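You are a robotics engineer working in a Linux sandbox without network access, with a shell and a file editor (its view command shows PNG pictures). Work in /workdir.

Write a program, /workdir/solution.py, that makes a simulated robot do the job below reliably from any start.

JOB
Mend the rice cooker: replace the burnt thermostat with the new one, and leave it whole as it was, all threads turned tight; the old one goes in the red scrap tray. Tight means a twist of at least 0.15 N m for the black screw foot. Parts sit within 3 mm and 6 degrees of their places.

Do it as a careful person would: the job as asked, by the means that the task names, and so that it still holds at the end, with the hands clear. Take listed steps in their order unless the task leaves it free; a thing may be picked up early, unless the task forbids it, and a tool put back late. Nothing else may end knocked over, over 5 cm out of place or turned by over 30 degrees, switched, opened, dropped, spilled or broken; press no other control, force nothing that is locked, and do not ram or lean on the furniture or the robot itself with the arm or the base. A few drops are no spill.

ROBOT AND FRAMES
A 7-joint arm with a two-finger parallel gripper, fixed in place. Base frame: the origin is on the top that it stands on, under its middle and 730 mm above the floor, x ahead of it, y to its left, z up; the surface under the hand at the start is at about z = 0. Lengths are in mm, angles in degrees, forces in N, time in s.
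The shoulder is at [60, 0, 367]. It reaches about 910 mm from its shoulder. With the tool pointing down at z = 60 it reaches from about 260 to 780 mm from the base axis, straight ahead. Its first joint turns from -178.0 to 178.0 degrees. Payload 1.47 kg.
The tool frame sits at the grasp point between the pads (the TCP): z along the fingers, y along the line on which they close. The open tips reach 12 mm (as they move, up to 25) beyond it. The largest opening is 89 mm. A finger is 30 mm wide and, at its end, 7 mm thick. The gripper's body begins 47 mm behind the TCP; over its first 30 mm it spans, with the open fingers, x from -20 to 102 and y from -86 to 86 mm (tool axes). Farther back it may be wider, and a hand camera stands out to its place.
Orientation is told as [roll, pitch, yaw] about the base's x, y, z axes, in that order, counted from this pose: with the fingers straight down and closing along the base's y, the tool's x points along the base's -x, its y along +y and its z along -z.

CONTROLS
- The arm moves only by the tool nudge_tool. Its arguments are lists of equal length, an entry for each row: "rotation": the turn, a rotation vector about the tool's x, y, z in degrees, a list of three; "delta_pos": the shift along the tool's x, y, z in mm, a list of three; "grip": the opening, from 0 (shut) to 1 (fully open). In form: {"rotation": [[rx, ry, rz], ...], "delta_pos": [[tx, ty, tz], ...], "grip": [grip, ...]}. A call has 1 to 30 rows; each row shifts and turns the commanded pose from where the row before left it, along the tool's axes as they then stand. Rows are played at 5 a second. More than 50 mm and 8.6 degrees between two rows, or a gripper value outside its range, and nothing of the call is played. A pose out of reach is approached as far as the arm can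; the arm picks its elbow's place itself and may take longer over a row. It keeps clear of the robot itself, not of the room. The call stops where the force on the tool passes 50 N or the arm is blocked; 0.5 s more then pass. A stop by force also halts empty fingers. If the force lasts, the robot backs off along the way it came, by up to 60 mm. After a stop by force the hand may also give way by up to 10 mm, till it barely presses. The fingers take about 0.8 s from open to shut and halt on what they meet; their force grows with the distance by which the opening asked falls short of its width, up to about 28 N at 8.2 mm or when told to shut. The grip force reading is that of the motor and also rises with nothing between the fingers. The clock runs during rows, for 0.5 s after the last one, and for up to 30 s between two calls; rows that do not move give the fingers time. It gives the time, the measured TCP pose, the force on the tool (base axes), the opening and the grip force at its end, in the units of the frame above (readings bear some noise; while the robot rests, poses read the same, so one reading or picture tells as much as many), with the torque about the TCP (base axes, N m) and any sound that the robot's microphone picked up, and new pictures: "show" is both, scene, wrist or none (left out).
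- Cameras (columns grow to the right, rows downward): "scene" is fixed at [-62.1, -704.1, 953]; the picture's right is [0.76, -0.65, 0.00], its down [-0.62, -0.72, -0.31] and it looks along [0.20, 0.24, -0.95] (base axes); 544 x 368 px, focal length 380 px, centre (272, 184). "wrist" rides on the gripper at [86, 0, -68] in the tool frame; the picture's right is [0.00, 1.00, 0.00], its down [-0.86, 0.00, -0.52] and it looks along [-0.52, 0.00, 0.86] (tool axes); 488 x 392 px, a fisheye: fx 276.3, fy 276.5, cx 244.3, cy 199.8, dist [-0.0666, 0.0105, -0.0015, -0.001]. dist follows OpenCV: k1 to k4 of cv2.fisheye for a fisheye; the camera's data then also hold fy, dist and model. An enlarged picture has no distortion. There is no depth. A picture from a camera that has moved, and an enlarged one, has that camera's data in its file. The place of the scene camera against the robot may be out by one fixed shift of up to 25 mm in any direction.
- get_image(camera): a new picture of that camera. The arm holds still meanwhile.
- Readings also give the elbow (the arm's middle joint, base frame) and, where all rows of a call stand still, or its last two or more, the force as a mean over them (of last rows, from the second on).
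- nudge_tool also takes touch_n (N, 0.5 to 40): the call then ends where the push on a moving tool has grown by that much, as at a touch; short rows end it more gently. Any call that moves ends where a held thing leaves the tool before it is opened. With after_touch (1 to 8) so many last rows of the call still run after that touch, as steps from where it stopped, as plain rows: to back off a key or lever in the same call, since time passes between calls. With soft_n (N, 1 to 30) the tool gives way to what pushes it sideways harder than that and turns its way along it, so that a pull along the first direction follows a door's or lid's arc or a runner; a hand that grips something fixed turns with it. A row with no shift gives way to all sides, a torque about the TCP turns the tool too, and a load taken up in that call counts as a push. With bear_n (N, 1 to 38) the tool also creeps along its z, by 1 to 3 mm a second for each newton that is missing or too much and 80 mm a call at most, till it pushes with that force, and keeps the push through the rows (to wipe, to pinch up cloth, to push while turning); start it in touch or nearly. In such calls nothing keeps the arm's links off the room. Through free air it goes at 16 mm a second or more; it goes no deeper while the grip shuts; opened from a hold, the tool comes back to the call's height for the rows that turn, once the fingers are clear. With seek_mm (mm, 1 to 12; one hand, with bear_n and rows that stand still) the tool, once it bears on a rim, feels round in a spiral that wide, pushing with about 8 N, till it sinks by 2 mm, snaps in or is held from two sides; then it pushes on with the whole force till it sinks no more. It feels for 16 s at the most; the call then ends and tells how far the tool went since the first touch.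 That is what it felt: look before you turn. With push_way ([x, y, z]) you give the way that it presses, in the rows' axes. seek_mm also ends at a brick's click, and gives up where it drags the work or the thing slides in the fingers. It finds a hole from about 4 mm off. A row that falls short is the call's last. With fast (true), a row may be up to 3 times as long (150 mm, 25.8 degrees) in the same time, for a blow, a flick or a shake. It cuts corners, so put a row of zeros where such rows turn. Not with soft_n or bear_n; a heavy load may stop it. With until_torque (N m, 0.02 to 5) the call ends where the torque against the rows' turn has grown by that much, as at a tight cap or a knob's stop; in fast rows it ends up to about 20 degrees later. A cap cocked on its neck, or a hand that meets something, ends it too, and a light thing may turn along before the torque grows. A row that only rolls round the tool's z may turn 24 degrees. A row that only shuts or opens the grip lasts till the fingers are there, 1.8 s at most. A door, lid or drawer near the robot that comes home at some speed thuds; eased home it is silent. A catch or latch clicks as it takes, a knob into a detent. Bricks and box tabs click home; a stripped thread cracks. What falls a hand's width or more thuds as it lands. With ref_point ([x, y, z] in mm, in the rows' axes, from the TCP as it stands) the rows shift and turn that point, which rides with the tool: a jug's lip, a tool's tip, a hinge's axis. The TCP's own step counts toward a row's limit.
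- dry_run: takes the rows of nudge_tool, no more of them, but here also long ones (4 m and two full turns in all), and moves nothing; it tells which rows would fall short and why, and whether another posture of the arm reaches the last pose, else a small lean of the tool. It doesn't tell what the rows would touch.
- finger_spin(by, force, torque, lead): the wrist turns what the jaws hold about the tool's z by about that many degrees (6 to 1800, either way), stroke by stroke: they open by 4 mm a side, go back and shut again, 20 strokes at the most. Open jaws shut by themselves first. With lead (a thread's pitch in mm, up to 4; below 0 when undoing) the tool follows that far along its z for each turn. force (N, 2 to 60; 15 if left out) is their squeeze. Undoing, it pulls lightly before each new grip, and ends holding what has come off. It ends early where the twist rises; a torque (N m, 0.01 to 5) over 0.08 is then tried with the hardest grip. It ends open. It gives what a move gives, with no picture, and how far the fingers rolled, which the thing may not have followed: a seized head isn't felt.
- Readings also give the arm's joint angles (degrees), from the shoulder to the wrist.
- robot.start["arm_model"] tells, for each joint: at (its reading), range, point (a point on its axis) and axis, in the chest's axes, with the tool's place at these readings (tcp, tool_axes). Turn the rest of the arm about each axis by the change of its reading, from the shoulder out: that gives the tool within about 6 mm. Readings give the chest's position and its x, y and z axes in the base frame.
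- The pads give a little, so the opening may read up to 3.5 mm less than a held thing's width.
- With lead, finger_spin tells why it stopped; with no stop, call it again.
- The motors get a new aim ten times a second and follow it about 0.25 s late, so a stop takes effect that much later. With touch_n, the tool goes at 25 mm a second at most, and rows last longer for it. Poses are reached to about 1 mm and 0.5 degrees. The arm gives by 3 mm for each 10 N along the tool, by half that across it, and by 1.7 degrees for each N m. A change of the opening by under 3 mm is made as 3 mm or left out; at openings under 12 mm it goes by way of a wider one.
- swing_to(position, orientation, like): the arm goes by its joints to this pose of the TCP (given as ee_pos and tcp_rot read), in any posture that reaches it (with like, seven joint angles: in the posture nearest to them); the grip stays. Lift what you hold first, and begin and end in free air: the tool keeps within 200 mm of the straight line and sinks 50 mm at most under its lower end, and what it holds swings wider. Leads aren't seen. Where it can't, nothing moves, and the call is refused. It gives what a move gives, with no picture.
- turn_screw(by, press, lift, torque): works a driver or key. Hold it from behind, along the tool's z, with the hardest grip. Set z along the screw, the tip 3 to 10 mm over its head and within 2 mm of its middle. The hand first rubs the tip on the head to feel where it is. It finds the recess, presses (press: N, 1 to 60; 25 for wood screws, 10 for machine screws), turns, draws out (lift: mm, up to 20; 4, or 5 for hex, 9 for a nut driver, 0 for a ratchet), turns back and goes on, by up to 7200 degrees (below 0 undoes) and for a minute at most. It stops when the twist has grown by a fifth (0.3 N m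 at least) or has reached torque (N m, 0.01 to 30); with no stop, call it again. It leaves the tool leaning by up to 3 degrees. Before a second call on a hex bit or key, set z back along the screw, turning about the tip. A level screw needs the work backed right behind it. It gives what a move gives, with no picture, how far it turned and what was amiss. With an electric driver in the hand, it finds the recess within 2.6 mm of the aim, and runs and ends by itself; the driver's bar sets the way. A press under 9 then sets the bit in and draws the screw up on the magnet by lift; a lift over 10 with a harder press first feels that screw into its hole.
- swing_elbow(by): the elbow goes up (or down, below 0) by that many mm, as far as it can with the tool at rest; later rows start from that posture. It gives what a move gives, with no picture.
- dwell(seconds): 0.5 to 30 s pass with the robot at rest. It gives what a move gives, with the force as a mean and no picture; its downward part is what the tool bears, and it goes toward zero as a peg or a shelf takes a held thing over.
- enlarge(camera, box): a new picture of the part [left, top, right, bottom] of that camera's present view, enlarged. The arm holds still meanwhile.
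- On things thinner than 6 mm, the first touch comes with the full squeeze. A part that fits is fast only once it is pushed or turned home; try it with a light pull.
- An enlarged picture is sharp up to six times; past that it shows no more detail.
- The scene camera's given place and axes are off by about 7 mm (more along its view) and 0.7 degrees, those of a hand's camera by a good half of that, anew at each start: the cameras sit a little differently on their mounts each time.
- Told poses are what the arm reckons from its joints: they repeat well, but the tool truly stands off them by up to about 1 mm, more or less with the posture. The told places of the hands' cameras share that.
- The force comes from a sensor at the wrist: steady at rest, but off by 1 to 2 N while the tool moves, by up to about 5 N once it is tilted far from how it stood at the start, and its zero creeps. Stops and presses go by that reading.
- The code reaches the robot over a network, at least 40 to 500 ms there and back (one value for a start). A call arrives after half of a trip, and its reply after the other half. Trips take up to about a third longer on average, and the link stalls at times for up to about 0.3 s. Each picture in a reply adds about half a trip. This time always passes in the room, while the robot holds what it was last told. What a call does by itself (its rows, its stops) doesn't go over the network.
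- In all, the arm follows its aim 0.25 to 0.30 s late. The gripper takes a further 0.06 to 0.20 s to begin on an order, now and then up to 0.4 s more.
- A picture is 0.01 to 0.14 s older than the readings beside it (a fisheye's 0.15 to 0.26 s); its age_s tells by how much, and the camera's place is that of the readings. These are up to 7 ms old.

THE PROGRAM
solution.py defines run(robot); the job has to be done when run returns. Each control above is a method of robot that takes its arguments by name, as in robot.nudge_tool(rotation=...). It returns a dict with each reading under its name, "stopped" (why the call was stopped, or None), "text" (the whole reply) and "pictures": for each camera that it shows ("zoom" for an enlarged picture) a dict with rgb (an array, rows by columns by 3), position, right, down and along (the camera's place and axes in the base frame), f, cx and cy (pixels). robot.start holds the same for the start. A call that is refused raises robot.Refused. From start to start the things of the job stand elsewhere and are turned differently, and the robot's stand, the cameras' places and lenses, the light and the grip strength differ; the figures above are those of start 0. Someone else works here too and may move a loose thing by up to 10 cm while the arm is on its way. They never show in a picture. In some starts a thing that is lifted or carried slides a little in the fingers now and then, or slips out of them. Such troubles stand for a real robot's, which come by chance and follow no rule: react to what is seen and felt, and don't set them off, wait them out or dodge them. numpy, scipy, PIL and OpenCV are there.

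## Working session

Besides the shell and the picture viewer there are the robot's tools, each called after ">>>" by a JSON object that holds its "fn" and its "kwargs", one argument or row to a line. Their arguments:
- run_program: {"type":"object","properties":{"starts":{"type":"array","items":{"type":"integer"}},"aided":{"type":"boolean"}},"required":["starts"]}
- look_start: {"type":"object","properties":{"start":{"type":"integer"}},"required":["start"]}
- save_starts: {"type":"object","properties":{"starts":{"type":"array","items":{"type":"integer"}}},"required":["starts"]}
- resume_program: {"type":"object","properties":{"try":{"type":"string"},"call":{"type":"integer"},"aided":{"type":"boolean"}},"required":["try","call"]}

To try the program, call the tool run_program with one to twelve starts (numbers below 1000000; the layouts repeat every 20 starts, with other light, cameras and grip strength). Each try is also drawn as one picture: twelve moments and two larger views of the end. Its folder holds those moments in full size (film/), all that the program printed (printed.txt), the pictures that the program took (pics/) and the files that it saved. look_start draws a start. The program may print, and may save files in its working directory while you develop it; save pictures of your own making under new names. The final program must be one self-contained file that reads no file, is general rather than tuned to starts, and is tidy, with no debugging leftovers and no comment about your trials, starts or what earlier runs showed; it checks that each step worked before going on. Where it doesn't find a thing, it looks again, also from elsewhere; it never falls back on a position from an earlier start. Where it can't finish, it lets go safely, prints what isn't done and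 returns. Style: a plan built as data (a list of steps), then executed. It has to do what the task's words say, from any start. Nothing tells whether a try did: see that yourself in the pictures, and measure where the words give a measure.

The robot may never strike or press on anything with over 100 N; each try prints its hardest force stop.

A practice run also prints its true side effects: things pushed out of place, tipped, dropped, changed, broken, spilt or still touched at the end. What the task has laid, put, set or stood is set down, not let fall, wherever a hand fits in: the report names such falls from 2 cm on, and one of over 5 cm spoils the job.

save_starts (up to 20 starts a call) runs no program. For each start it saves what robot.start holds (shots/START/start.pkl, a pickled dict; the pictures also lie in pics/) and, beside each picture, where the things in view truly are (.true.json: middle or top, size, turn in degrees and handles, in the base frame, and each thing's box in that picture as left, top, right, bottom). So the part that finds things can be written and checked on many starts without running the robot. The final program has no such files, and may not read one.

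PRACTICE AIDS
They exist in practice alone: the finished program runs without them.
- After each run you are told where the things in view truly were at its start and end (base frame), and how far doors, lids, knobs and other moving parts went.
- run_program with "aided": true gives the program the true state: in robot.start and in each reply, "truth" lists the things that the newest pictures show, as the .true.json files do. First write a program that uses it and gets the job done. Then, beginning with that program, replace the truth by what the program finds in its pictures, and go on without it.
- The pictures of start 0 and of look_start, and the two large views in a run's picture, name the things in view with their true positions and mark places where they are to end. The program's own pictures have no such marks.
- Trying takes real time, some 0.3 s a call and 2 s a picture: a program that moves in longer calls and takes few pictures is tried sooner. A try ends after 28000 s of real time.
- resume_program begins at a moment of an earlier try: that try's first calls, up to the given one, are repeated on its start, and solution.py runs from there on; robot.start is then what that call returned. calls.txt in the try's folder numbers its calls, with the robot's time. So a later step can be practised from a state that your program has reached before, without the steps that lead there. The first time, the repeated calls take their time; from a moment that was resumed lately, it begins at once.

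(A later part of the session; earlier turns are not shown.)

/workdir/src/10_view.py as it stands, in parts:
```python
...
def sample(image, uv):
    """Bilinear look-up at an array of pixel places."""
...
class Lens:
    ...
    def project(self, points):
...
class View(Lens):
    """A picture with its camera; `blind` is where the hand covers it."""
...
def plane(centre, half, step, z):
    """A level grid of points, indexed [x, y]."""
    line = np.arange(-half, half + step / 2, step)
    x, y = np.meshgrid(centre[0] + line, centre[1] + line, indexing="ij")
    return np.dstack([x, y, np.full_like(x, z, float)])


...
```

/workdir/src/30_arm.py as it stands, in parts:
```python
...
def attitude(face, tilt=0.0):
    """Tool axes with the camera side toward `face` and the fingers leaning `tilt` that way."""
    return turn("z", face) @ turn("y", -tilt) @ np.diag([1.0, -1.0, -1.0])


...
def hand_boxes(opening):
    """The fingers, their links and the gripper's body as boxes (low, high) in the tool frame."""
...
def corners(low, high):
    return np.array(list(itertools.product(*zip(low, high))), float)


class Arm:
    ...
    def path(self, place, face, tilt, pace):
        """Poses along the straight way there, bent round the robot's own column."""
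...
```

```bash
cd /workdir && ls -la . src dev runs && cat src/00_head.py src/10_view.py
```

```text
.:
total 52
drwxr-xr-x  8 agent agent  4096 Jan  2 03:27 .
drwxr-xr-x 22 root  root   4096 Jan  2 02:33 ..
drwxr-xr-x  2 agent agent  4096 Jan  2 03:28 dev
drwxr-xr-x  2 agent agent  4096 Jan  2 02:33 pics
drwxr-xr-x 23 agent agent  4096 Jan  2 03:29 runs
drwxr-xr-x 22 agent agent  4096 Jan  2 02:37 shots
-rw-r--r--  1 agent agent 16956 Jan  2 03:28 solution.py
drwxr-xr-x  2 agent agent  4096 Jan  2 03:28 src
drwxr-xr-x  3 agent agent  4096 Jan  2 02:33 start0

dev:
total 32
drwxr-xr-x 2 agent agent 4096 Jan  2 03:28 .
drwxr-xr-x 8 agent agent 4096 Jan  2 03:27 ..
-rw-r--r-- 1 agent agent  880 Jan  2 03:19 e1.py
-rw-r--r-- 1 agent agent 1315 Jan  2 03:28 e2.py
-rw-r--r-- 1 agent agent 4730 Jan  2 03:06 lib.py
-rw-r--r-- 1 agent agent  433 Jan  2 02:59 mont.py
-rw-r--r-- 1 agent agent  557 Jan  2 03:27 t_cooker.py

runs:
total 92
drwxr-xr-x 23 agent agent 4096 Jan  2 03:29 .
drwxr-xr-x  8 agent agent 4096 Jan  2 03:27 ..
drwxr-xr-x  4 agent agent 4096 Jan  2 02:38 002_start0
drwxr-xr-x  4 agent agent 4096 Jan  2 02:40 003_start0
drwxr-xr-x  4 agent agent 4096 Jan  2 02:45 004_start0
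drwxr-xr-x  4 agent agent 4096 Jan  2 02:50 005_start0
drwxr-xr-x  4 agent agent 4096 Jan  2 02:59 006_start0
drwxr-xr-x  4 agent agent 4096 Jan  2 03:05 007_start0
drwxr-xr-x  4 agent agent 4096 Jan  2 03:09 008_start0
drwxr-xr-x  4 agent agent 4096 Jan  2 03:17 009_start0
drwxr-xr-x  4 agent agent 4096 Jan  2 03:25 010_start0
drwxr-xr-x  4 agent agent 4096 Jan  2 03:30 011_start0
drwxr-xr-x  4 agent agent 4096 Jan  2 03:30 011_start1
drwxr-xr-x  4 agent agent 4096 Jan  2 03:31 011_start11
drwxr-xr-x  4 agent agent 4096 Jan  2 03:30 011_start12
drwxr-xr-x  4 agent agent 4096 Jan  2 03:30 011_start13
drwxr-xr-x  4 agent agent 4096 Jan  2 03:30 011_start14
drwxr-xr-x  4 agent agent 4096 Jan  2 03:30 011_start15
drwxr-xr-x  4 agent agent 4096 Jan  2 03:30 011_start17
drwxr-xr-x  4 agent agent 4096 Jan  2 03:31 011_start18
drwxr-xr-x  4 agent agent 4096 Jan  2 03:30 011_start2
drwxr-xr-x  4 agent agent 4096 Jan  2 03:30 011_start3
drwxr-xr-x  4 agent agent 4096 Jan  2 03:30 011_start8

src:
total 32
drwxr-xr-x 2 agent agent 4096 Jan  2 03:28 .
drwxr-xr-x 8 agent agent 4096 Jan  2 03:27 ..
-rw-r--r-- 1 agent agent  620 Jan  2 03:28 00_head.py
-rw-r--r-- 1 agent agent 5249 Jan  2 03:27 10_view.py
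-rw-r--r-- 1 agent agent 9772 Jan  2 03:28 30_arm.py
import itertools
import math

import cv2
import numpy as np
from scipy import ndimage
from scipy.optimize import least_squares
from scipy.spatial.transform import Rotation

# The robot (mm, degrees).
SHOULDER = np.array([60.0, 0.0, 367.0])
ARM_LENGTH = 632.0      # shoulder to wrist, short of a full stretch
WRIST_OFFSET = 76.0     # from the wrist's bend to the tool's axis
WRIST_TO_TCP = 247.0
NEAREST = 215.0         # least distance of the TCP from the first joint's axis
ROLL_RANGE = 155.0
FULL_OPENING = 88.7
FISHEYE_RADIUS = 262
TRAVEL_HEIGHT = 180.0
SURVEY_HEIGHT = 330.0

FOOT_SEAT = 112.0
STUD_CIRCLE = 60.0

# ---------------------------------------------------------------- geometry


def turn(axis, degrees):
    return Rotation.from_euler(axis, degrees, degrees=True).as_matrix()


def heading(degrees):
    return np.array([math.cos(math.radians(degrees)), math.sin(math.radians(degrees)), 0.0])


def wrap(angle, period=360.0):
    return (angle + period / 2) % period - period / 2


def at(xy, z):
    return np.array([xy[0], xy[1], z], float)


def apart(a, b):
    return math.hypot(a[0] - b[0], a[1] - b[1])


def sample(image, uv):
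    """Bilinear look-up at an array of pixel places."""
    flat = np.clip(uv.reshape(-1, 2), -1e4, 1e4).astype(np.float32)
    count = len(flat)
    flat = np.concatenate([flat, np.zeros((-count % 1024, 2), np.float32)]).reshape(-1, 1024, 2)
    out = cv2.remap(image, flat, None, cv2.INTER_LINEAR, borderMode=cv2.BORDER_REPLICATE)
    return out.reshape(flat.shape[0] * 1024, -1)[:count].reshape(uv.shape[:-1] + image.shape[2:])


class Lens:
    """A camera at one place: maps base-frame points to pixels."""

    def __init__(self, data, size, mount=None):
        self.told_place = np.array(data["position"], float)
        self.told_axes = np.array([data["right"], data["down"], data["along"]], float).T
        self.focal = np.array([data["f"], data.get("fy", data["f"])])
        self.centre = np.array([data["cx"], data["cy"]]) - 0.5
        self.dist = data.get("dist") if data.get("model") == "fisheye" else None
        self.size = np.array(size)
        self.remount(np.zeros(6) if mount is None else mount)

    def remount(self, mount):
        """Corrects the told pose by a shift (mm) and a turn (degrees) in the camera's axes."""
        self.place = self.told_place + self.told_axes @ mount[:3]
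        self.axes = self.told_axes @ Rotation.from_rotvec(mount[3:], degrees=True).as_matrix()

    def project(self, points):
        q = (points - self.place) @ self.axes
        if self.dist is None:
            scale = 1 / np.maximum(q[..., 2], 1e-3)
        else:
            off = np.maximum(np.hypot(q[..., 0], q[..., 1]), 1e-9)
            angle = np.minimum(np.arctan2(off, q[..., 2]), 1.5)
            scale = angle * np.polyval([*self.dist[::-1], 1], angle ** 2) / off
        return q[..., :2] * scale[..., None] * self.focal + self.centre

    def inside(self, uv, rim=2):
        ok = np.all((uv > rim) & (uv < self.size - 1 - rim), axis=-1)
        if self.dist is not None:
            ok &= np.linalg.norm(uv - self.centre, axis=-1) < FISHEYE_RADIUS
        return ok

    def pixels_per_mm(self, point):
        return self.focal[0] / np.linalg.norm(point - self.place)


class View(Lens):
    """A picture with its camera; `blind` is where the hand covers it."""

    def __init__(self, picture, mount=None, hand=()):
        self.rgb = np.asarray(picture["rgb"], np.float32)[..., :3]
        super().__init__(picture, self.rgb.shape[1::-1], mount)
        self.blind = np.zeros(self.rgb.shape[:2], np.uint8)
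        for corners in hand:
            outline = cv2.convexHull(np.clip(self.project(corners), -4000, 4000).astype(np.int32))
            cv2.fillConvexPoly(self.blind, outline, 255)
        self.smooth = cv2.GaussianBlur(self.rgb, (0, 0), 1.0)

    def sees(self, uv):
        return self.inside(uv) & (sample(self.blind, uv) == 0)

    def flatten(self, grid):
        """The colours of a grid of base-frame points, and which of them are in sight."""
        uv = self.project(grid)
        return sample(self.smooth, uv), self.sees(uv)


def plane(centre, half, step, z):
    """A level grid of points, indexed [x, y]."""
    line = np.arange(-half, half + step / 2, step)
    x, y = np.meshgrid(centre[0] + line, centre[1] + line, indexing="ij")
    return np.dstack([x, y, np.full_like(x, z, float)])


def peaks(score, count, spacing):
    """Indices of the highest well-separated local maxima."""
    top = score == ndimage.maximum_filter(score, size=2 * int(spacing) + 1)
    found = np.argwhere(top & (score > 0))
    return [tuple(i) for i in found[np.argsort(-score[tuple(found.T)])[:count]]]


def cooker_guesses(view):
    """Places where a picture shows a pale disc with three dark feet: (match, place, yaw), best first."""
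    step = 4.0
    grid = plane((0, 0), 900, step, FOOT_SEAT + 8)
    colour, seen = view.flatten(grid)
    grey = np.where(seen, np.sqrt(colour[..., :2].mean(-1)), 8).astype(np.float32)
    patch = plane((0, 0), 84, step, 0)
    disc = (np.linalg.norm(patch, axis=-1) < 82).astype(np.float32)
    count = disc.sum()
    mean = cv2.filter2D(grey, -1, disc) / count
    spread = np.sqrt(np.maximum(cv2.filter2D(grey * grey, -1, disc) / count - mean ** 2, 0)) + 0.3
    matches = []
    for yaw in range(0, 120, 6):
        feet = np.min([np.linalg.norm(patch - STUD_CIRCLE * heading(yaw + k), axis=-1) for k in (0, 120, 240)], 0)
        mask = np.clip((feet - 14) / step + 0.5, 0, 1)
        mask = (mask - mask[disc > 0].mean()) / mask[disc > 0].std() * disc
        matches.append(cv2.filter2D(grey, -1, mask.astype(np.float32)) / count / spread)
    best = np.max(matches, 0) * seen * (mean > np.percentile(grey[seen], 40))
    return [(best[i], grid[i][:2], 6.0 * np.argmax([m[i] for m in matches])) for i in peaks(best, 3, 20)]
```

```bash
cd /workdir && cat src/30_arm.py dev/e2.py dev/mont.py
```

```text
# ---------------------------------------------------------------- the arm


class Trouble(Exception):
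    """A step went wrong in a way that another attempt may mend."""


class Lost(Trouble):
    """The part is no longer in the fingers."""


def attitude(face, tilt=0.0):
    """Tool axes with the camera side toward `face` and the fingers leaning `tilt` that way."""
    return turn("z", face) @ turn("y", -tilt) @ np.diag([1.0, -1.0, -1.0])


def bearing(point):
    return math.degrees(math.atan2(point[1] - SHOULDER[1], point[0] - SHOULDER[0]))


def fingertip(opening):
    """How far the tips reach past the TCP; the finger links swing them forward as they shut."""
    return math.sqrt(55.0 ** 2 - (opening / 2 - 8.9) ** 2) - 30.0


def reachable(point, face, tilt=0.0):
    """Whether the arm gets there with some stretch and some wrist roll to spare."""
    along = attitude(face, tilt)[:, 2]
    to_shoulder = SHOULDER - (point - WRIST_TO_TCP * along)
    ahead = to_shoulder @ along
    aside = np.linalg.norm(to_shoulder - ahead * along) - WRIST_OFFSET
    return (math.hypot(ahead, aside) < ARM_LENGTH and apart(point, SHOULDER) > NEAREST
            and abs(wrap(bearing(point) - face)) < ROLL_RANGE)


def hand_boxes(opening):
    """The fingers, their links and the gripper's body as boxes (low, high) in the tool frame."""
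    inner, tip = opening / 2 - 0.8, fingertip(opening)
    side = [([-16.5, inner, tip - 16], [16.5, inner + 9.5, tip + 1]),
            ([-16.5, inner, tip - 42], [16.5, inner + 16, tip - 12]),
            ([-19, inner, tip - 62], [19, inner + 34, tip - 36]),
            ([-20, 0, -75], [20, inner + 42, tip - 56])]
    mirrored = [([low[0], -high[1], low[2]], [high[0], -low[1], high[2]]) for low, high in side]
    return side + mirrored + [([-20, -86, -100], [42, 86, -47])]


def corners(low, high):
    return np.array(list(itertools.product(*zip(low, high))), float)


class Arm:
    """Moves the tool between base-frame poses and watches what it holds."""

    def __init__(self, robot):
        self.robot = robot
        self.now = robot.start
        self.opening = FULL_OPENING
        self.held = None
        self.mount = np.zeros(6)
        self.resync()

    @property
    def place(self):
        return np.array(self.now["ee_pos"], float)

    @property
    def axes(self):
        return Rotation.from_euler("xyz", self.now["tcp_rot"], degrees=True).as_matrix() @ attitude(180)

    @property
    def roll(self):
        return self.now["joint angles"][6]

    @property
    def face(self):
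        side = self.aim_axes[:, 1]
        return math.degrees(math.atan2(side[0], -side[1]))

    @property
    def tilt(self):
        return math.degrees(math.asin(self.aim_axes[2, 0]))

    @property
    def push(self):
        """The upward force on the tool."""
        return self.now.get("mean force", self.now["ft_force"])[2]

    def resync(self):
        self.aim, self.aim_axes = self.place, self.axes

    def grips(self, width):
        return self.now["gripper_force"] > 6 and -4.5 < self.now["grip_width"] - width < 2.5

    def play(self, poses, **options):
        """Runs through (place, axes) poses, a row each. Returns why it ended early, or None."""
        for first in range(0, len(poses), 30):
            turns, shifts = [], []
            for place, axes in poses[first:first + 30]:
                turns.append(Rotation.from_matrix(self.aim_axes.T @ axes).as_rotvec(degrees=True).round(5).tolist())
                shifts.append((self.aim_axes.T @ (place - self.aim)).round(5).tolist())
                self.aim, self.aim_axes = np.array(place, float), axes
            grip = [min(1.0, self.opening / FULL_OPENING)] * len(turns)
            self.now = self.robot.nudge_tool(rotation=turns, delta_pos=shifts, grip=grip, **options)
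            ended = self.now["stopped"] or ("out of reach" if "out of reach" in self.now["text"] else None)
            if ended:
                self.resync()
            if self.held and (not self.grips(self.held) or "left the tool" in (ended or "")):
                self.held = None
                raise Lost("it slipped out of the fingers")
            if ended:
                return ended
        return None

    def rest(self, rows=2):
        self.play([(self.aim, self.aim_axes)] * rows)

    def path(self, place, face, tilt, pace):
        """Poses along the straight way there, bent round the robot's own column."""
        start, axes = self.aim, self.aim_axes
        face0, tilt0 = self.face, self.tilt
        level0 = bearing(start) - self.roll
        face0 = level0 + wrap(face0 - level0)
        swing = bearing(start) + wrap(bearing(place) - bearing(start))
        face1 = swing + wrap(face - swing)
        askew = Rotation.from_matrix(attitude(face0, tilt0).T @ axes).as_rotvec()
        fine = np.linspace(start, place, 61)
        out = fine[:, :2] - SHOULDER[:2]
        radius = np.linalg.norm(out, axis=1)
        least = min(NEAREST + 40, radius[0], radius[-1])
        fine[:, :2] = SHOULDER[:2] + out * (np.maximum(radius, least) / radius)[:, None]
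        run = np.concatenate([[0], np.cumsum(np.linalg.norm(np.diff(fine, axis=0), axis=1) + 1e-9)])
        rows = max(1, math.ceil(run[-1] / pace), math.ceil((math.hypot(face1 - face0, tilt - tilt0) + 1) / 8))
        poses = []
        for k in np.arange(1, rows + 1) / rows:
            point = np.array([np.interp(k * run[-1], run, fine[:, i]) for i in range(3)])
            lean = Rotation.from_rotvec(askew * (1 - k)).as_matrix()
            poses.append((point, attitude(face0 + k * (face1 - face0), tilt0 + k * (tilt - tilt0)) @ lean))
        return poses

    def go(self, place, face=None, tilt=None, pace=40.0, wait=0):
        """A move through free air."""
        face, tilt = self.face if face is None else face, self.tilt if tilt is None else tilt
        poses = self.path(np.array(place, float), face, tilt, pace)
        ended = self.play(poses + poses[-1:] * wait)
        if ended:
            raise Trouble(f"the arm didn't get there ({ended})")

    def settle(self, place, face, tilt=0.0, within=0.45):
        """Goes there and works off what the joints' play leaves over."""
        self.go(place, face, tilt, pace=25.0, wait=1)
        for _ in range(4):
            skew = Rotation.from_matrix(self.axes.T @ attitude(face, tilt)).magnitude()
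            if apart(self.place, place) < within and abs(self.place[2] - place[2]) < 1 and skew < 0.009:
                break
            self.resync()
            self.go(place, face, tilt, wait=1)

    def rise(self, z):
        if self.aim[2] < z - 1:
            self.go(at(self.aim, z))

    def travel(self, place, face, tilt=0.0, height=TRAVEL_HEIGHT, wait=0):
        """Up, across and down."""
        height = max(height, place[2])
        self.rise(height)
        self.go(at(place, height), face, tilt, wait=wait * (height == place[2]))
        if height > place[2]:
            self.go(place, wait=wait)

    def shift(self, by, pace=40.0, wait=0, **options):
        rows = max(1, math.ceil(np.linalg.norm(by) / pace))
        poses = [(self.aim + np.array(by) * k / rows, self.aim_axes) for k in range(1, rows + 1)]
        return self.play(poses + poses[-1:] * wait, **options)

    def lower(self, z, force=3.0, pace=2.0):
        """Sinks toward that height; tells whether it touched something on the way."""
        return self.shift([0, 0, min(z - self.aim[2], -0.1)], pace, touch_n=force) is not None

    def spin(self, degrees, sink=0.0, **options):
        """Rolls about the fingers' axis; positive is clockwise seen from above."""
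        rows = max(1, math.ceil(abs(degrees) / 23.9))
        return self.play([(self.aim - [0, 0, sink * k / rows], self.aim_axes @ turn("z", degrees * k / rows))
                          for k in range(1, rows + 1)], **options)

    def jaws(self, opening):
        self.held, self.opening = None, opening
        self.rest(1)

    def clasp(self, width):
        """Shuts the fingers on a part; tells whether they hold something of that width."""
        self.jaws(max(0.0, width - 12))
        if not self.grips(width):
            self.rest(2)
        if self.grips(width):
            self.held = width
        return self.held is not None

    def lift_elbow(self):
        """Brings the elbow back over the arm's plane, where wrist rolls have swung it out."""
        if abs(self.now["joint angles"][2]) > 20:
            self.now = self.robot.swing_elbow(by=200)
            self.resync()

    def wrist_lens(self):
        data = self.robot.start["pictures"]["wrist"]
        start = Rotation.from_euler("xyz", self.robot.start["tcp_rot"], degrees=True).as_matrix() @ attitude(180)
        since = self.axes @ start.T
        moved = {key: since @ np.array(data[key]) for key in ("right", "down", "along")}
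        moved["position"] = self.place + since @ (np.array(data["position"]) - self.robot.start["ee_pos"])
        return Lens({**data, **moved}, data["rgb"].shape[1::-1], self.mount)

    def view(self, picture):
        hand = [self.place + corners(*box) @ self.axes.T for box in hand_boxes(self.now["grip_width"])]
        return View(picture, self.mount, hand)

    def look(self):
        return self.view(self.robot.get_image(camera="wrist")["pictures"]["wrist"])

    def look_at(self, point, radius):
        """An enlarged picture of what lies within that radius of the point."""
        lens = self.wrist_lens()
        half = float(np.clip(radius * lens.pixels_per_mm(point), 42, 170))
        middle = np.clip(lens.project(point), half, lens.size - half)
        box = [int(v) for v in (*(middle - half), *(middle + half))]
        return self.view(self.robot.enlarge(camera="wrist", box=box)["pictures"]["zoom"])
import pickle
def run(robot):
    arm = Arm(robot)
    saved=[]
    orig=arm.view
    def view(p):
        saved.append((p,{k:v for k,v in arm.now.items() if k!='pictures'})); return orig(p)
    arm.view=view
    C=[t for t in robot.start['truth'] if 'shell' in t['name']][0]
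    m,c,yaw=cooker_guesses(View(robot.start['pictures']['scene']))[0]
    print(m,c,yaw,C, arm.now['joint angles'])
    arm.rise(SURVEY_HEIGHT)
    az=bearing(c)
    if arm.roll>0: faces=[az-120,az,az+120]
    else: faces=[az+120,az,az-120]
    for i,f in enumerate(faces):
        arm.go(at(c,SURVEY_HEIGHT)+20*heading(f),f,0,wait=2)
        if i==0:
            t0=arm.now['t']; arm.lift_elbow(); print('elbow',arm.now['t']-t0,arm.now['joint angles'],arm.now['text'][-150:]); arm.rest()
        print(arm.aim-arm.place,arm.now['joint angles'])
        arm.look(); arm.look_at(at(c,112),115)
    for f in faces[::-1]:
        arm.go(at(c,185),f,0,wait=2)
        print(arm.aim-arm.place,arm.now['joint angles'])
        arm.look_at(at(c,112),85)
    for d in (-1,1):
        p=SHOULDER*[1,1,0]+430*heading(az+d*35)+[0,0,SURVEY_HEIGHT]
        arm.rise(SURVEY_HEIGHT)
        arm.go(p,az+d*35+d*100,0,wait=2); arm.look()
        print(arm.aim-arm.place,arm.now['joint angles'])
    pickle.dump((saved,robot.start),open('survey.pkl','wb'))
import sys
from PIL import Image, ImageDraw
cols=int(sys.argv[1]); fs=sys.argv[2:]
ims=[Image.open(f).convert('RGB') for f in fs]
w=max(i.size[0] for i in ims); h=max(i.size[1] for i in ims)
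M=Image.new('RGB',(w*cols,h*((len(ims)+cols-1)//cols)))
d=ImageDraw.Draw(M)
for i,im in enumerate(ims):
    M.paste(im,((i%cols)*w,(i//cols)*h)); d.text(((i%cols)*w+3,(i//cols)*h+3),fs[i].split('/')[-1],fill=(255,255,0))
M.save('/tmp/m.png')
```

View /workdir/start0/pics/000_scene.png

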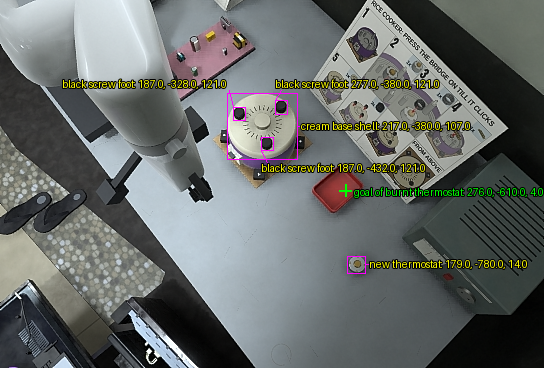

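```bash
cd /workdir && ls runs/011_start0/pics | head -40; cat > dev/sv.py <<'E'
import pickle,sys
from PIL import Image
import numpy as np
s=sys.argv[1]
saved,start=pickle.load(open(f'runs/011_start{s}/survey.pkl','rb'))
fs=[]
for i,(p,n) in enumerate(saved):
    print(i,p['rgb'].shape,{k:(np.round(v,1).tolist() if k!='rgb' and k!='model' else '') for k,v in p.items() if k in('f','cx','cy','position')},n['ee_pos'],n['tcp_rot'])
    Image.fromarray(p['rgb']).save(f'/tmp/s{i}.png')
print(saved[-1][1]['truth'])
print(start['truth'])
E
python dev/sv.py 0; python dev/mont.py 3 /tmp/s{0,2,4,9,10}.png
```

```text
000_scene.json
000_scene.png
000_wrist.json
000_wrist.png
003_wrist.json
003_wrist.png
004_zoom.json
004_zoom.png
007_wrist.json
007_wrist.png
008_zoom.json
008_zoom.png
010_wrist.json
010_wrist.png
011_zoom.json
011_zoom.png
014_zoom.json
014_zoom.png
017_zoom.json
017_zoom.png
019_zoom.json
019_zoom.png
023_wrist.json
023_wrist.png
027_wrist.json
027_wrist.png
0 (392, 488, 3) {'position': [95.6, -343.8, 397.3], 'f': 276.3, 'cx': 244.3, 'cy': 199.8} [180.1, -356.9, 329.7] [0.0, 0.1, -8.7]
1 (488, 488, 3) {'position': [95.6, -343.8, 397.3], 'f': 518.8, 'cx': 246.0, 'cy': 375.1} [180.1, -356.9, 329.7] [0.0, 0.1, -8.7]
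2 (392, 488, 3) {'position': [237.8, -458.5, 396.9], 'f': 276.3, 'cx': 244.3, 'cy': 199.8} [207.1, -378.6, 329.7] [0.2, -0.1, 111.1]
3 (488, 488, 3) {'position': [237.8, -458.5, 396.8], 'f': 517.7, 'cx': 248.5, 'cy': 377.6} [207.1, -378.6, 329.7] [0.2, -0.1, 111.1]
4 (392, 488, 3) {'position': [266.8, -277.5, 397.5], 'f': 276.3, 'cx': 244.3, 'cy': 199.8} [212.9, -344.0, 330.2] [0.0, -0.2, -128.9]
5 (488, 488, 3) {'position': [266.8, -277.5, 397.5], 'f': 517.7, 'cx': 246.0, 'cy': 377.4} [212.9, -344.0, 330.2] [0.0, -0.2, -128.9]
6 (488, 488, 3) {'position': [253.7, -293.3, 252.7], 'f': 365.3, 'cx': 243.3, 'cy': 246.7} [199.6, -359.8, 185.3] [0.0, -0.2, -128.9]
7 (488, 488, 3) {'position': [230.3, -439.7, 251.8], 'f': 363.3, 'cx': 246.7, 'cy': 245.6} [199.4, -359.9, 184.8] [-0.1, -0.1, 111.4]
8 (488, 488, 3) {'position': [115.2, -347.8, 252.8], 'f': 366.1, 'cx': 243.3, 'cy': 244.4} [199.8, -360.6, 185.1] [0.2, 0.0, -8.7]
9 (392, 488, 3) {'position': [-120.7, -382.3, 397.8], 'f': 276.3, 'cx': 244.3, 'cy': 199.8} [-42.6, -416.9, 329.9] [-0.1, 0.0, -23.7]
10 (392, 488, 3) {'position': [452.4, -159.3, 397.1], 'f': 276.3, 'cx': 244.3, 'cy': 199.8} [417.8, -237.9, 329.6] [-0.1, -0.2, -113.8]
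[{'name': 'new thermostat', 'centre': [179.0, -780.0, 14.0], 'size': [40.0, 40.0, 27.0], 'yaw': -49.0, 'tilt': 0, 'foot_top_z': [0.0, 27.0]}, {'name': 'cream base shell', 'centre': [217.0, -380.0, 107.0], 'size': [174.0, 174.0, 37.0], 'yaw': -90.0, 'tilt': 0, 'foot_top_z': [89.0, 126.0]}, {'name': 'black screw foot', 'centre': [277.0, -380.0, 121.0], 'size': [28.0, 28.0, 19.0], 'yaw': -90.0, 'tilt': 0, 'foot_top_z': [112.0, 131.0]}, {'name': 'black screw foot', 'centre': [187.0, -432.0, 121.0], 'size': [28.0, 28.0, 19.0], 'yaw': -90.0, 'tilt': 0, 'foot_top_z': [112.0, 131.0]}, {'name': 'black screw foot', 'centre': [187.0, -328.0, 121.0], 'size': [28.0, 28.0, 19.0], 'yaw': -90.0, 'tilt': 0, 'foot_top_z': [112.0, 131.0]}, {'name': 'burnt thermostat', 'centre': [217.0, -380.0, 78.0], 'size': [40.0, 40.0, 27.0], 'yaw': -90.0, 'tilt': 0, 'foot_top_z': [64.0, 91.0]}, {'name': 'scrap tray', 'top': [276.0, -610.0, 4.0], 'size': [104.0, 79.0], 'yaw': 1.0}, {'name': 'large yellow transformer', 'centre': [363.0, -102.0, 27.0], 'size': [35.0, 32.0, 34.0], 'yaw': 90.0, 'tilt': 0, 'foot_top_z': [10.0, 44.0]}, {'name': 'black round capacitor', 'centre': [309.0, -102.0, 22.0], 'size': [12.0, 12.0, 24.0], 'yaw': -90.0, 'tilt': 0, 'foot_top_z': [10.0, 34.0]}, {'name': 'finned heat sink', 'centre': [365.0, -34.0, 28.0], 'size': [40.0, 15.0, 36.0], 'yaw': -90.0, 'tilt': 0, 'foot_top_z': [10.0, 46.0]}, {'name': 'yellow block capacitor', 'centre': [309.0, -34.0, 22.0], 'size': [26.0, 12.0, 24.0], 'yaw': 0.0, 'tilt': 0, 'foot_top_z': [10.0, 34.0]}, {'name': 'large brown capacitor', 'centre': [255.0, -34.0, 32.0], 'size': [25.0, 25.0, 44.0], 'yaw': 0.0, 'tilt': 0, 'foot_top_z': [10.0, 54.0]}, {'name': 'green round capacitor', 'centre': [201.0, -102.0, 25.0], 'size': [16.0, 16.0, 30.0], 'yaw':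 90.0, 'tilt': 0, 'foot_top_z': [10.0, 40.0]}, {'name': 'rice cooker leaflet', 'centre': [501.0, -554.0, 133.0], 'size': [420.0, 193.0, 265.0], 'yaw': -95.0, 'tilt': 0, 'foot_top_z': [0.0, 265.0]}, {'name': 'small teal transformer', 'centre': [201.0, -34.0, 22.0], 'size': [21.0, 20.0, 24.0], 'yaw': -90.0, 'tilt': 0, 'foot_top_z': [10.0, 34.0]}, {'name': 'short white header', 'centre': [147.0, -102.0, 18.0], 'size': [14.0, 10.0, 16.0], 'yaw': -90.0, 'tilt': 0, 'foot_top_z': [10.0, 26.0]}]
[{'name': 'new thermostat', 'centre': [179.0, -780.0, 14.0], 'size': [40.0, 40.0, 27.0], 'yaw': -49.0, 'tilt': 0, 'foot_top_z': [0.0, 27.0]}, {'name': 'cream base shell', 'centre': [217.0, -380.0, 107.0], 'size': [174.0, 174.0, 37.0], 'yaw': -90.0, 'tilt': 0, 'foot_top_z': [89.0, 126.0]}, {'name': 'black screw foot', 'centre': [277.0, -380.0, 121.0], 'size': [28.0, 28.0, 19.0], 'yaw': -90.0, 'tilt': 0, 'foot_top_z': [112.0, 131.0]}, {'name': 'black screw foot', 'centre': [187.0, -432.0, 121.0], 'size': [28.0, 28.0, 19.0], 'yaw': -90.0, 'tilt': 0, 'foot_top_z': [112.0, 131.0]}, {'name': 'black screw foot', 'centre': [187.0, -328.0, 121.0], 'size': [28.0, 28.0, 19.0], 'yaw': -90.0, 'tilt': 0, 'foot_top_z': [112.0, 131.0]}, {'name': 'scrap tray', 'top': [276.0, -610.0, 4.0], 'size': [104.0, 79.0], 'yaw': 1.0}]
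```

View /tmp/m.png

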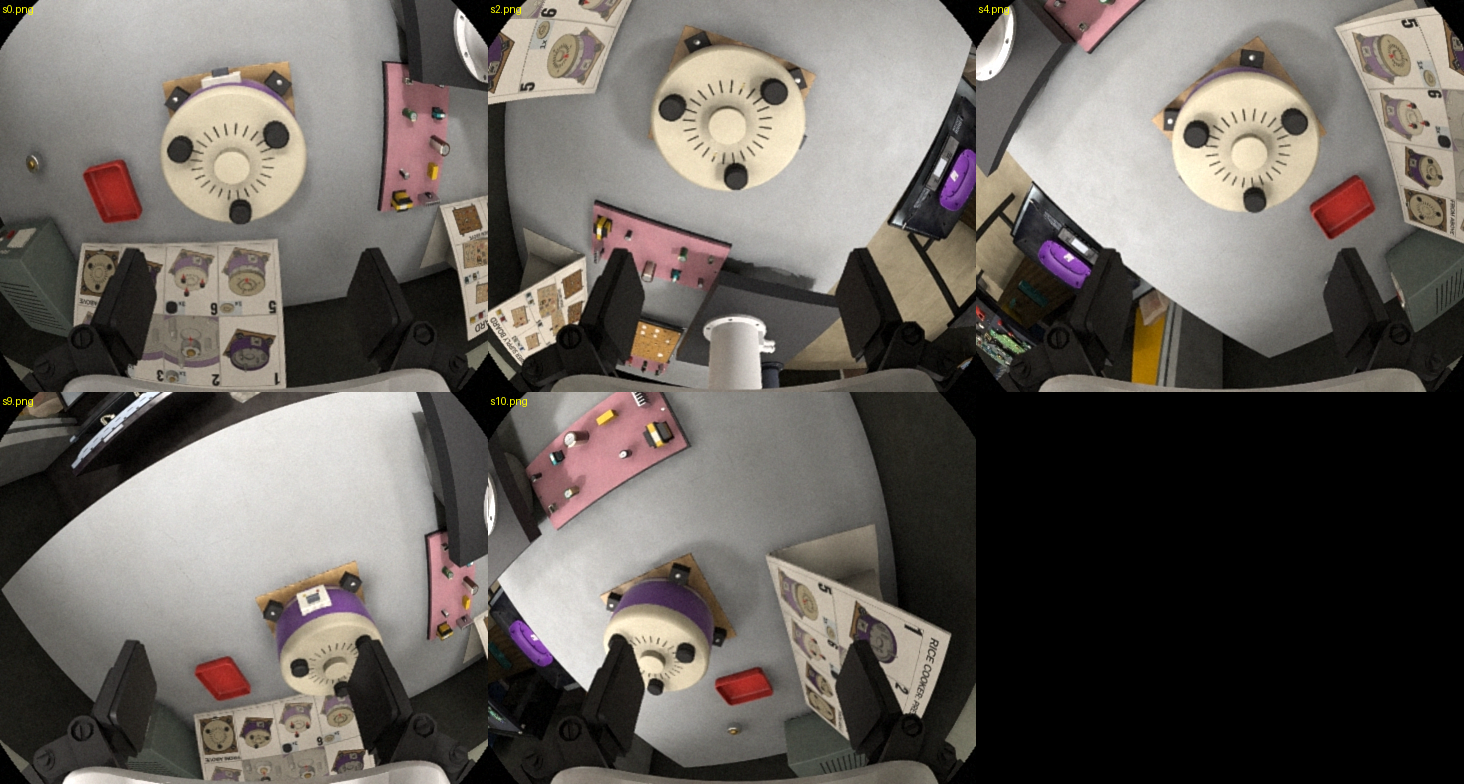

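```bash
cd /workdir && python dev/mont.py 3 /tmp/s{1,3,5,6,7,8}.png
```

```text
(no output)
```

View /tmp/m.png

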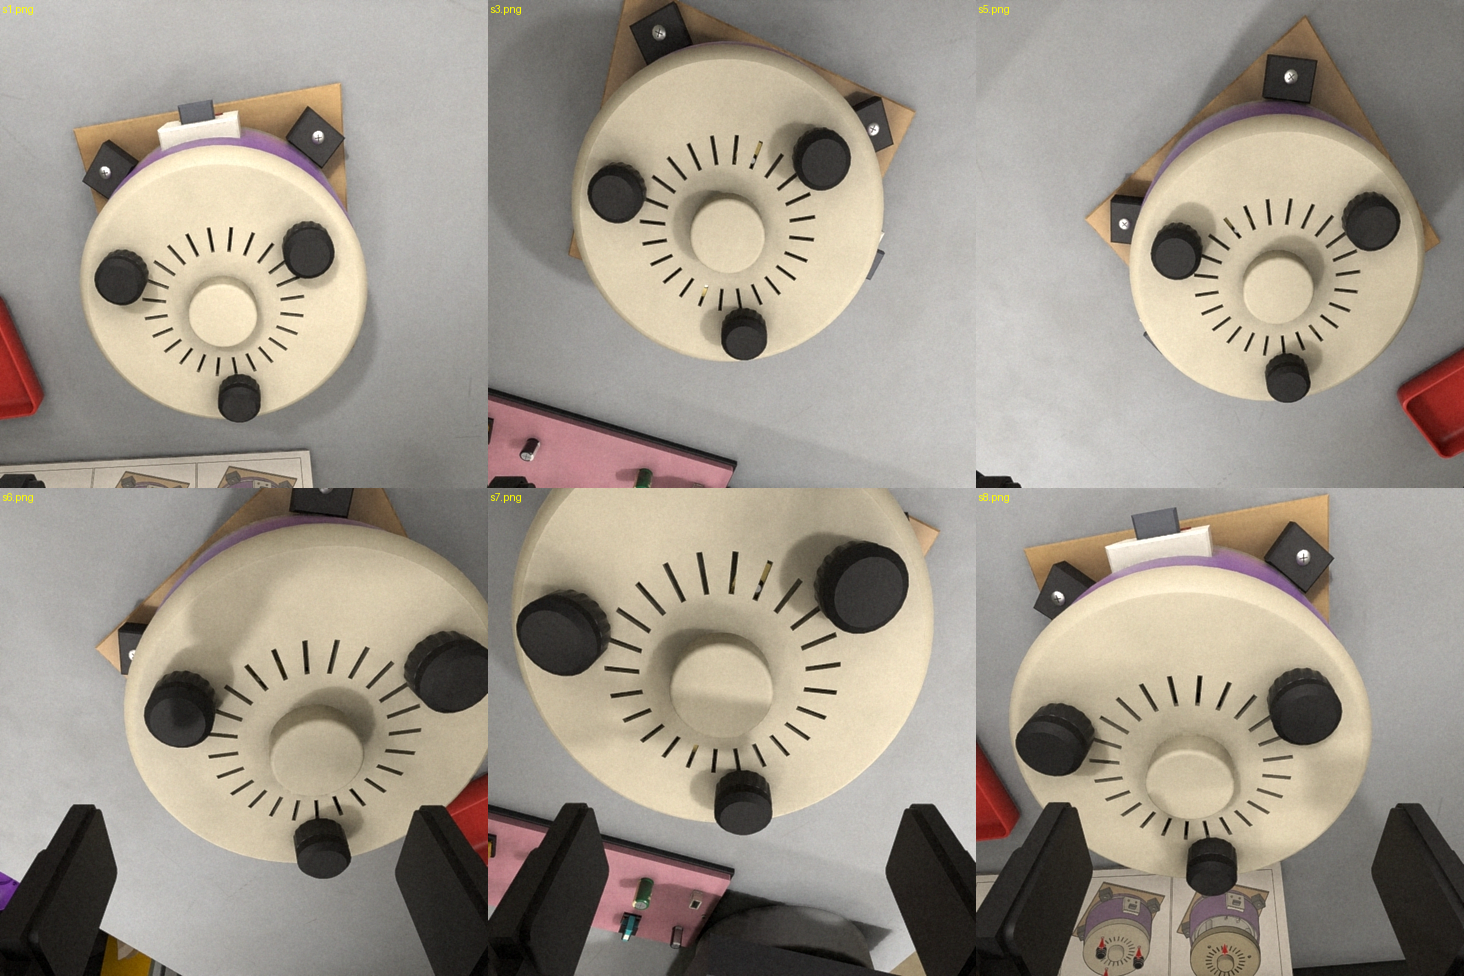

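```bash
cd /workdir && cat > dev/base.py <<'E'
import pickle,sys,json,glob
from PIL import Image
for f in sorted(glob.glob('/workdir/src/*.py')):
    exec(compile(open(f).read(),f,'exec'))
np.set_printoptions(precision=2,suppress=True,linewidth=160)
def loadpic(path):
    d=json.load(open(path.replace('.png','.json'))); d['rgb']=np.array(Image.open(path).convert('RGB')); return d
def save(a,name='/tmp/m.png'):
    Image.fromarray(np.clip(a,0,255).astype(np.uint8)).save(name)
def tile(ims,cols):
    h=max(i.shape[0] for i in ims); w=max(i.shape[1] for i in ims)
    M=np.zeros((h*((len(ims)+cols-1)//cols),w*cols,3))
    for k,i in enumerate(ims):
        M[k//cols*h:k//cols*h+i.shape[0],k%cols*w:k%cols*w+i.shape[1]]=i if i.ndim==3 else i[...,None]
    return M
def handof(n):
    R=Rotation.from_euler("xyz", n["tcp_rot"], degrees=True).as_matrix() @ attitude(180)
    return [np.array(n['ee_pos'])+corners(*b)@R.T for b in hand_boxes(n['grip_width'])]
SV=[0,1,2,3,8,11,12,13,14,15,17,18]
def survey(s): return pickle.load(open(f'/workdir/runs/011_start{s}/survey.pkl','rb'))
E
cat > /tmp/a.py <<'E'
exec(open('/workdir/dev/base.py').read())
saved,start=survey(0)
ims=[]
for i in (7,8):
    v=View(saved[i][0],hand=handof(saved[i][1]))
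    g=plane((217,-380),60,0.16,112)
    ims.append(sample(v.rgb,v.project(g)))
save(tile(ims,2))
print(json.load(open('/workdir/runs/011_start0/pics/004_zoom.json')))
E
python /tmp/a.py
```

```text
{'position': [95.6, -343.8, 397.3], 'right': [0.1507, 0.9886, -0.0005], 'down': [0.8464, -0.1288, 0.5168], 'along': [0.5108, -0.0783, -0.8561], 'f': 518.8, 'cx': 246.0, 'cy': 375.1, 'age_s': 0.215}
```

View /tmp/m.png

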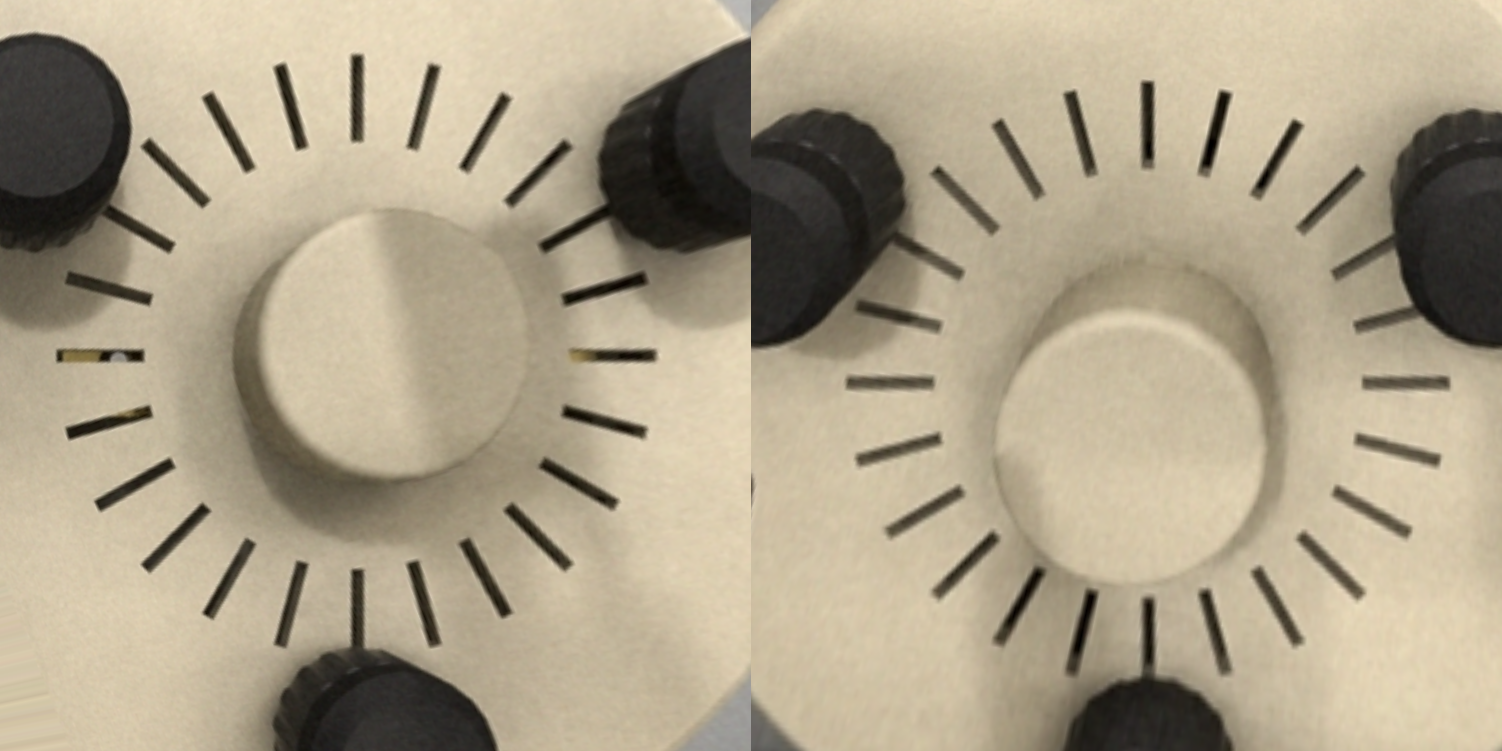

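```bash
cd /workdir && ls runs/006_start0/pics/*zoom.png runs/007_start0/pics/*zoom.png runs/008_start0/pics/*zoom.png runs/009_start0/pics/*zoom.png runs/010_start0/pics/*zoom.png | tr '\n' ' ' | sed 's/runs\///g; s/_start0\/pics//g; s/_zoom.png//g'; python dev/mont.py 4 runs/007_start0/pics/{210,224,230,234,240,246,250,261,268,271,274,279}_zoom.png
```

```text
006/085 006/144 006/196 006/205 006/218 006/220 006/222 006/224 007/210 007/224 007/230 007/234 007/240 007/246 007/250 007/261 007/268 007/271 007/274 007/279 008/293 008/303 008/309 008/320 008/327 008/337 008/341 008/350 008/354 009/355 009/365 009/369 009/372 009/383 009/389 009/446 010/430 010/432 010/434 010/436 010/438 010/440 010/442 010/444 010/446 010/448 010/450 010/452 010/454 010/456 010/458 010/460 010/462 010/464 010/466 010/468 010/470 010/472 010/475 010/477 010/479 010/481 010/483 010/485 010/487 010/489 010/492 010/494 010/496 010/498 010/500 010/502 010/505 010/507 010/509 010/511 010/513 010/515 010/517 010/519 010/521 
```

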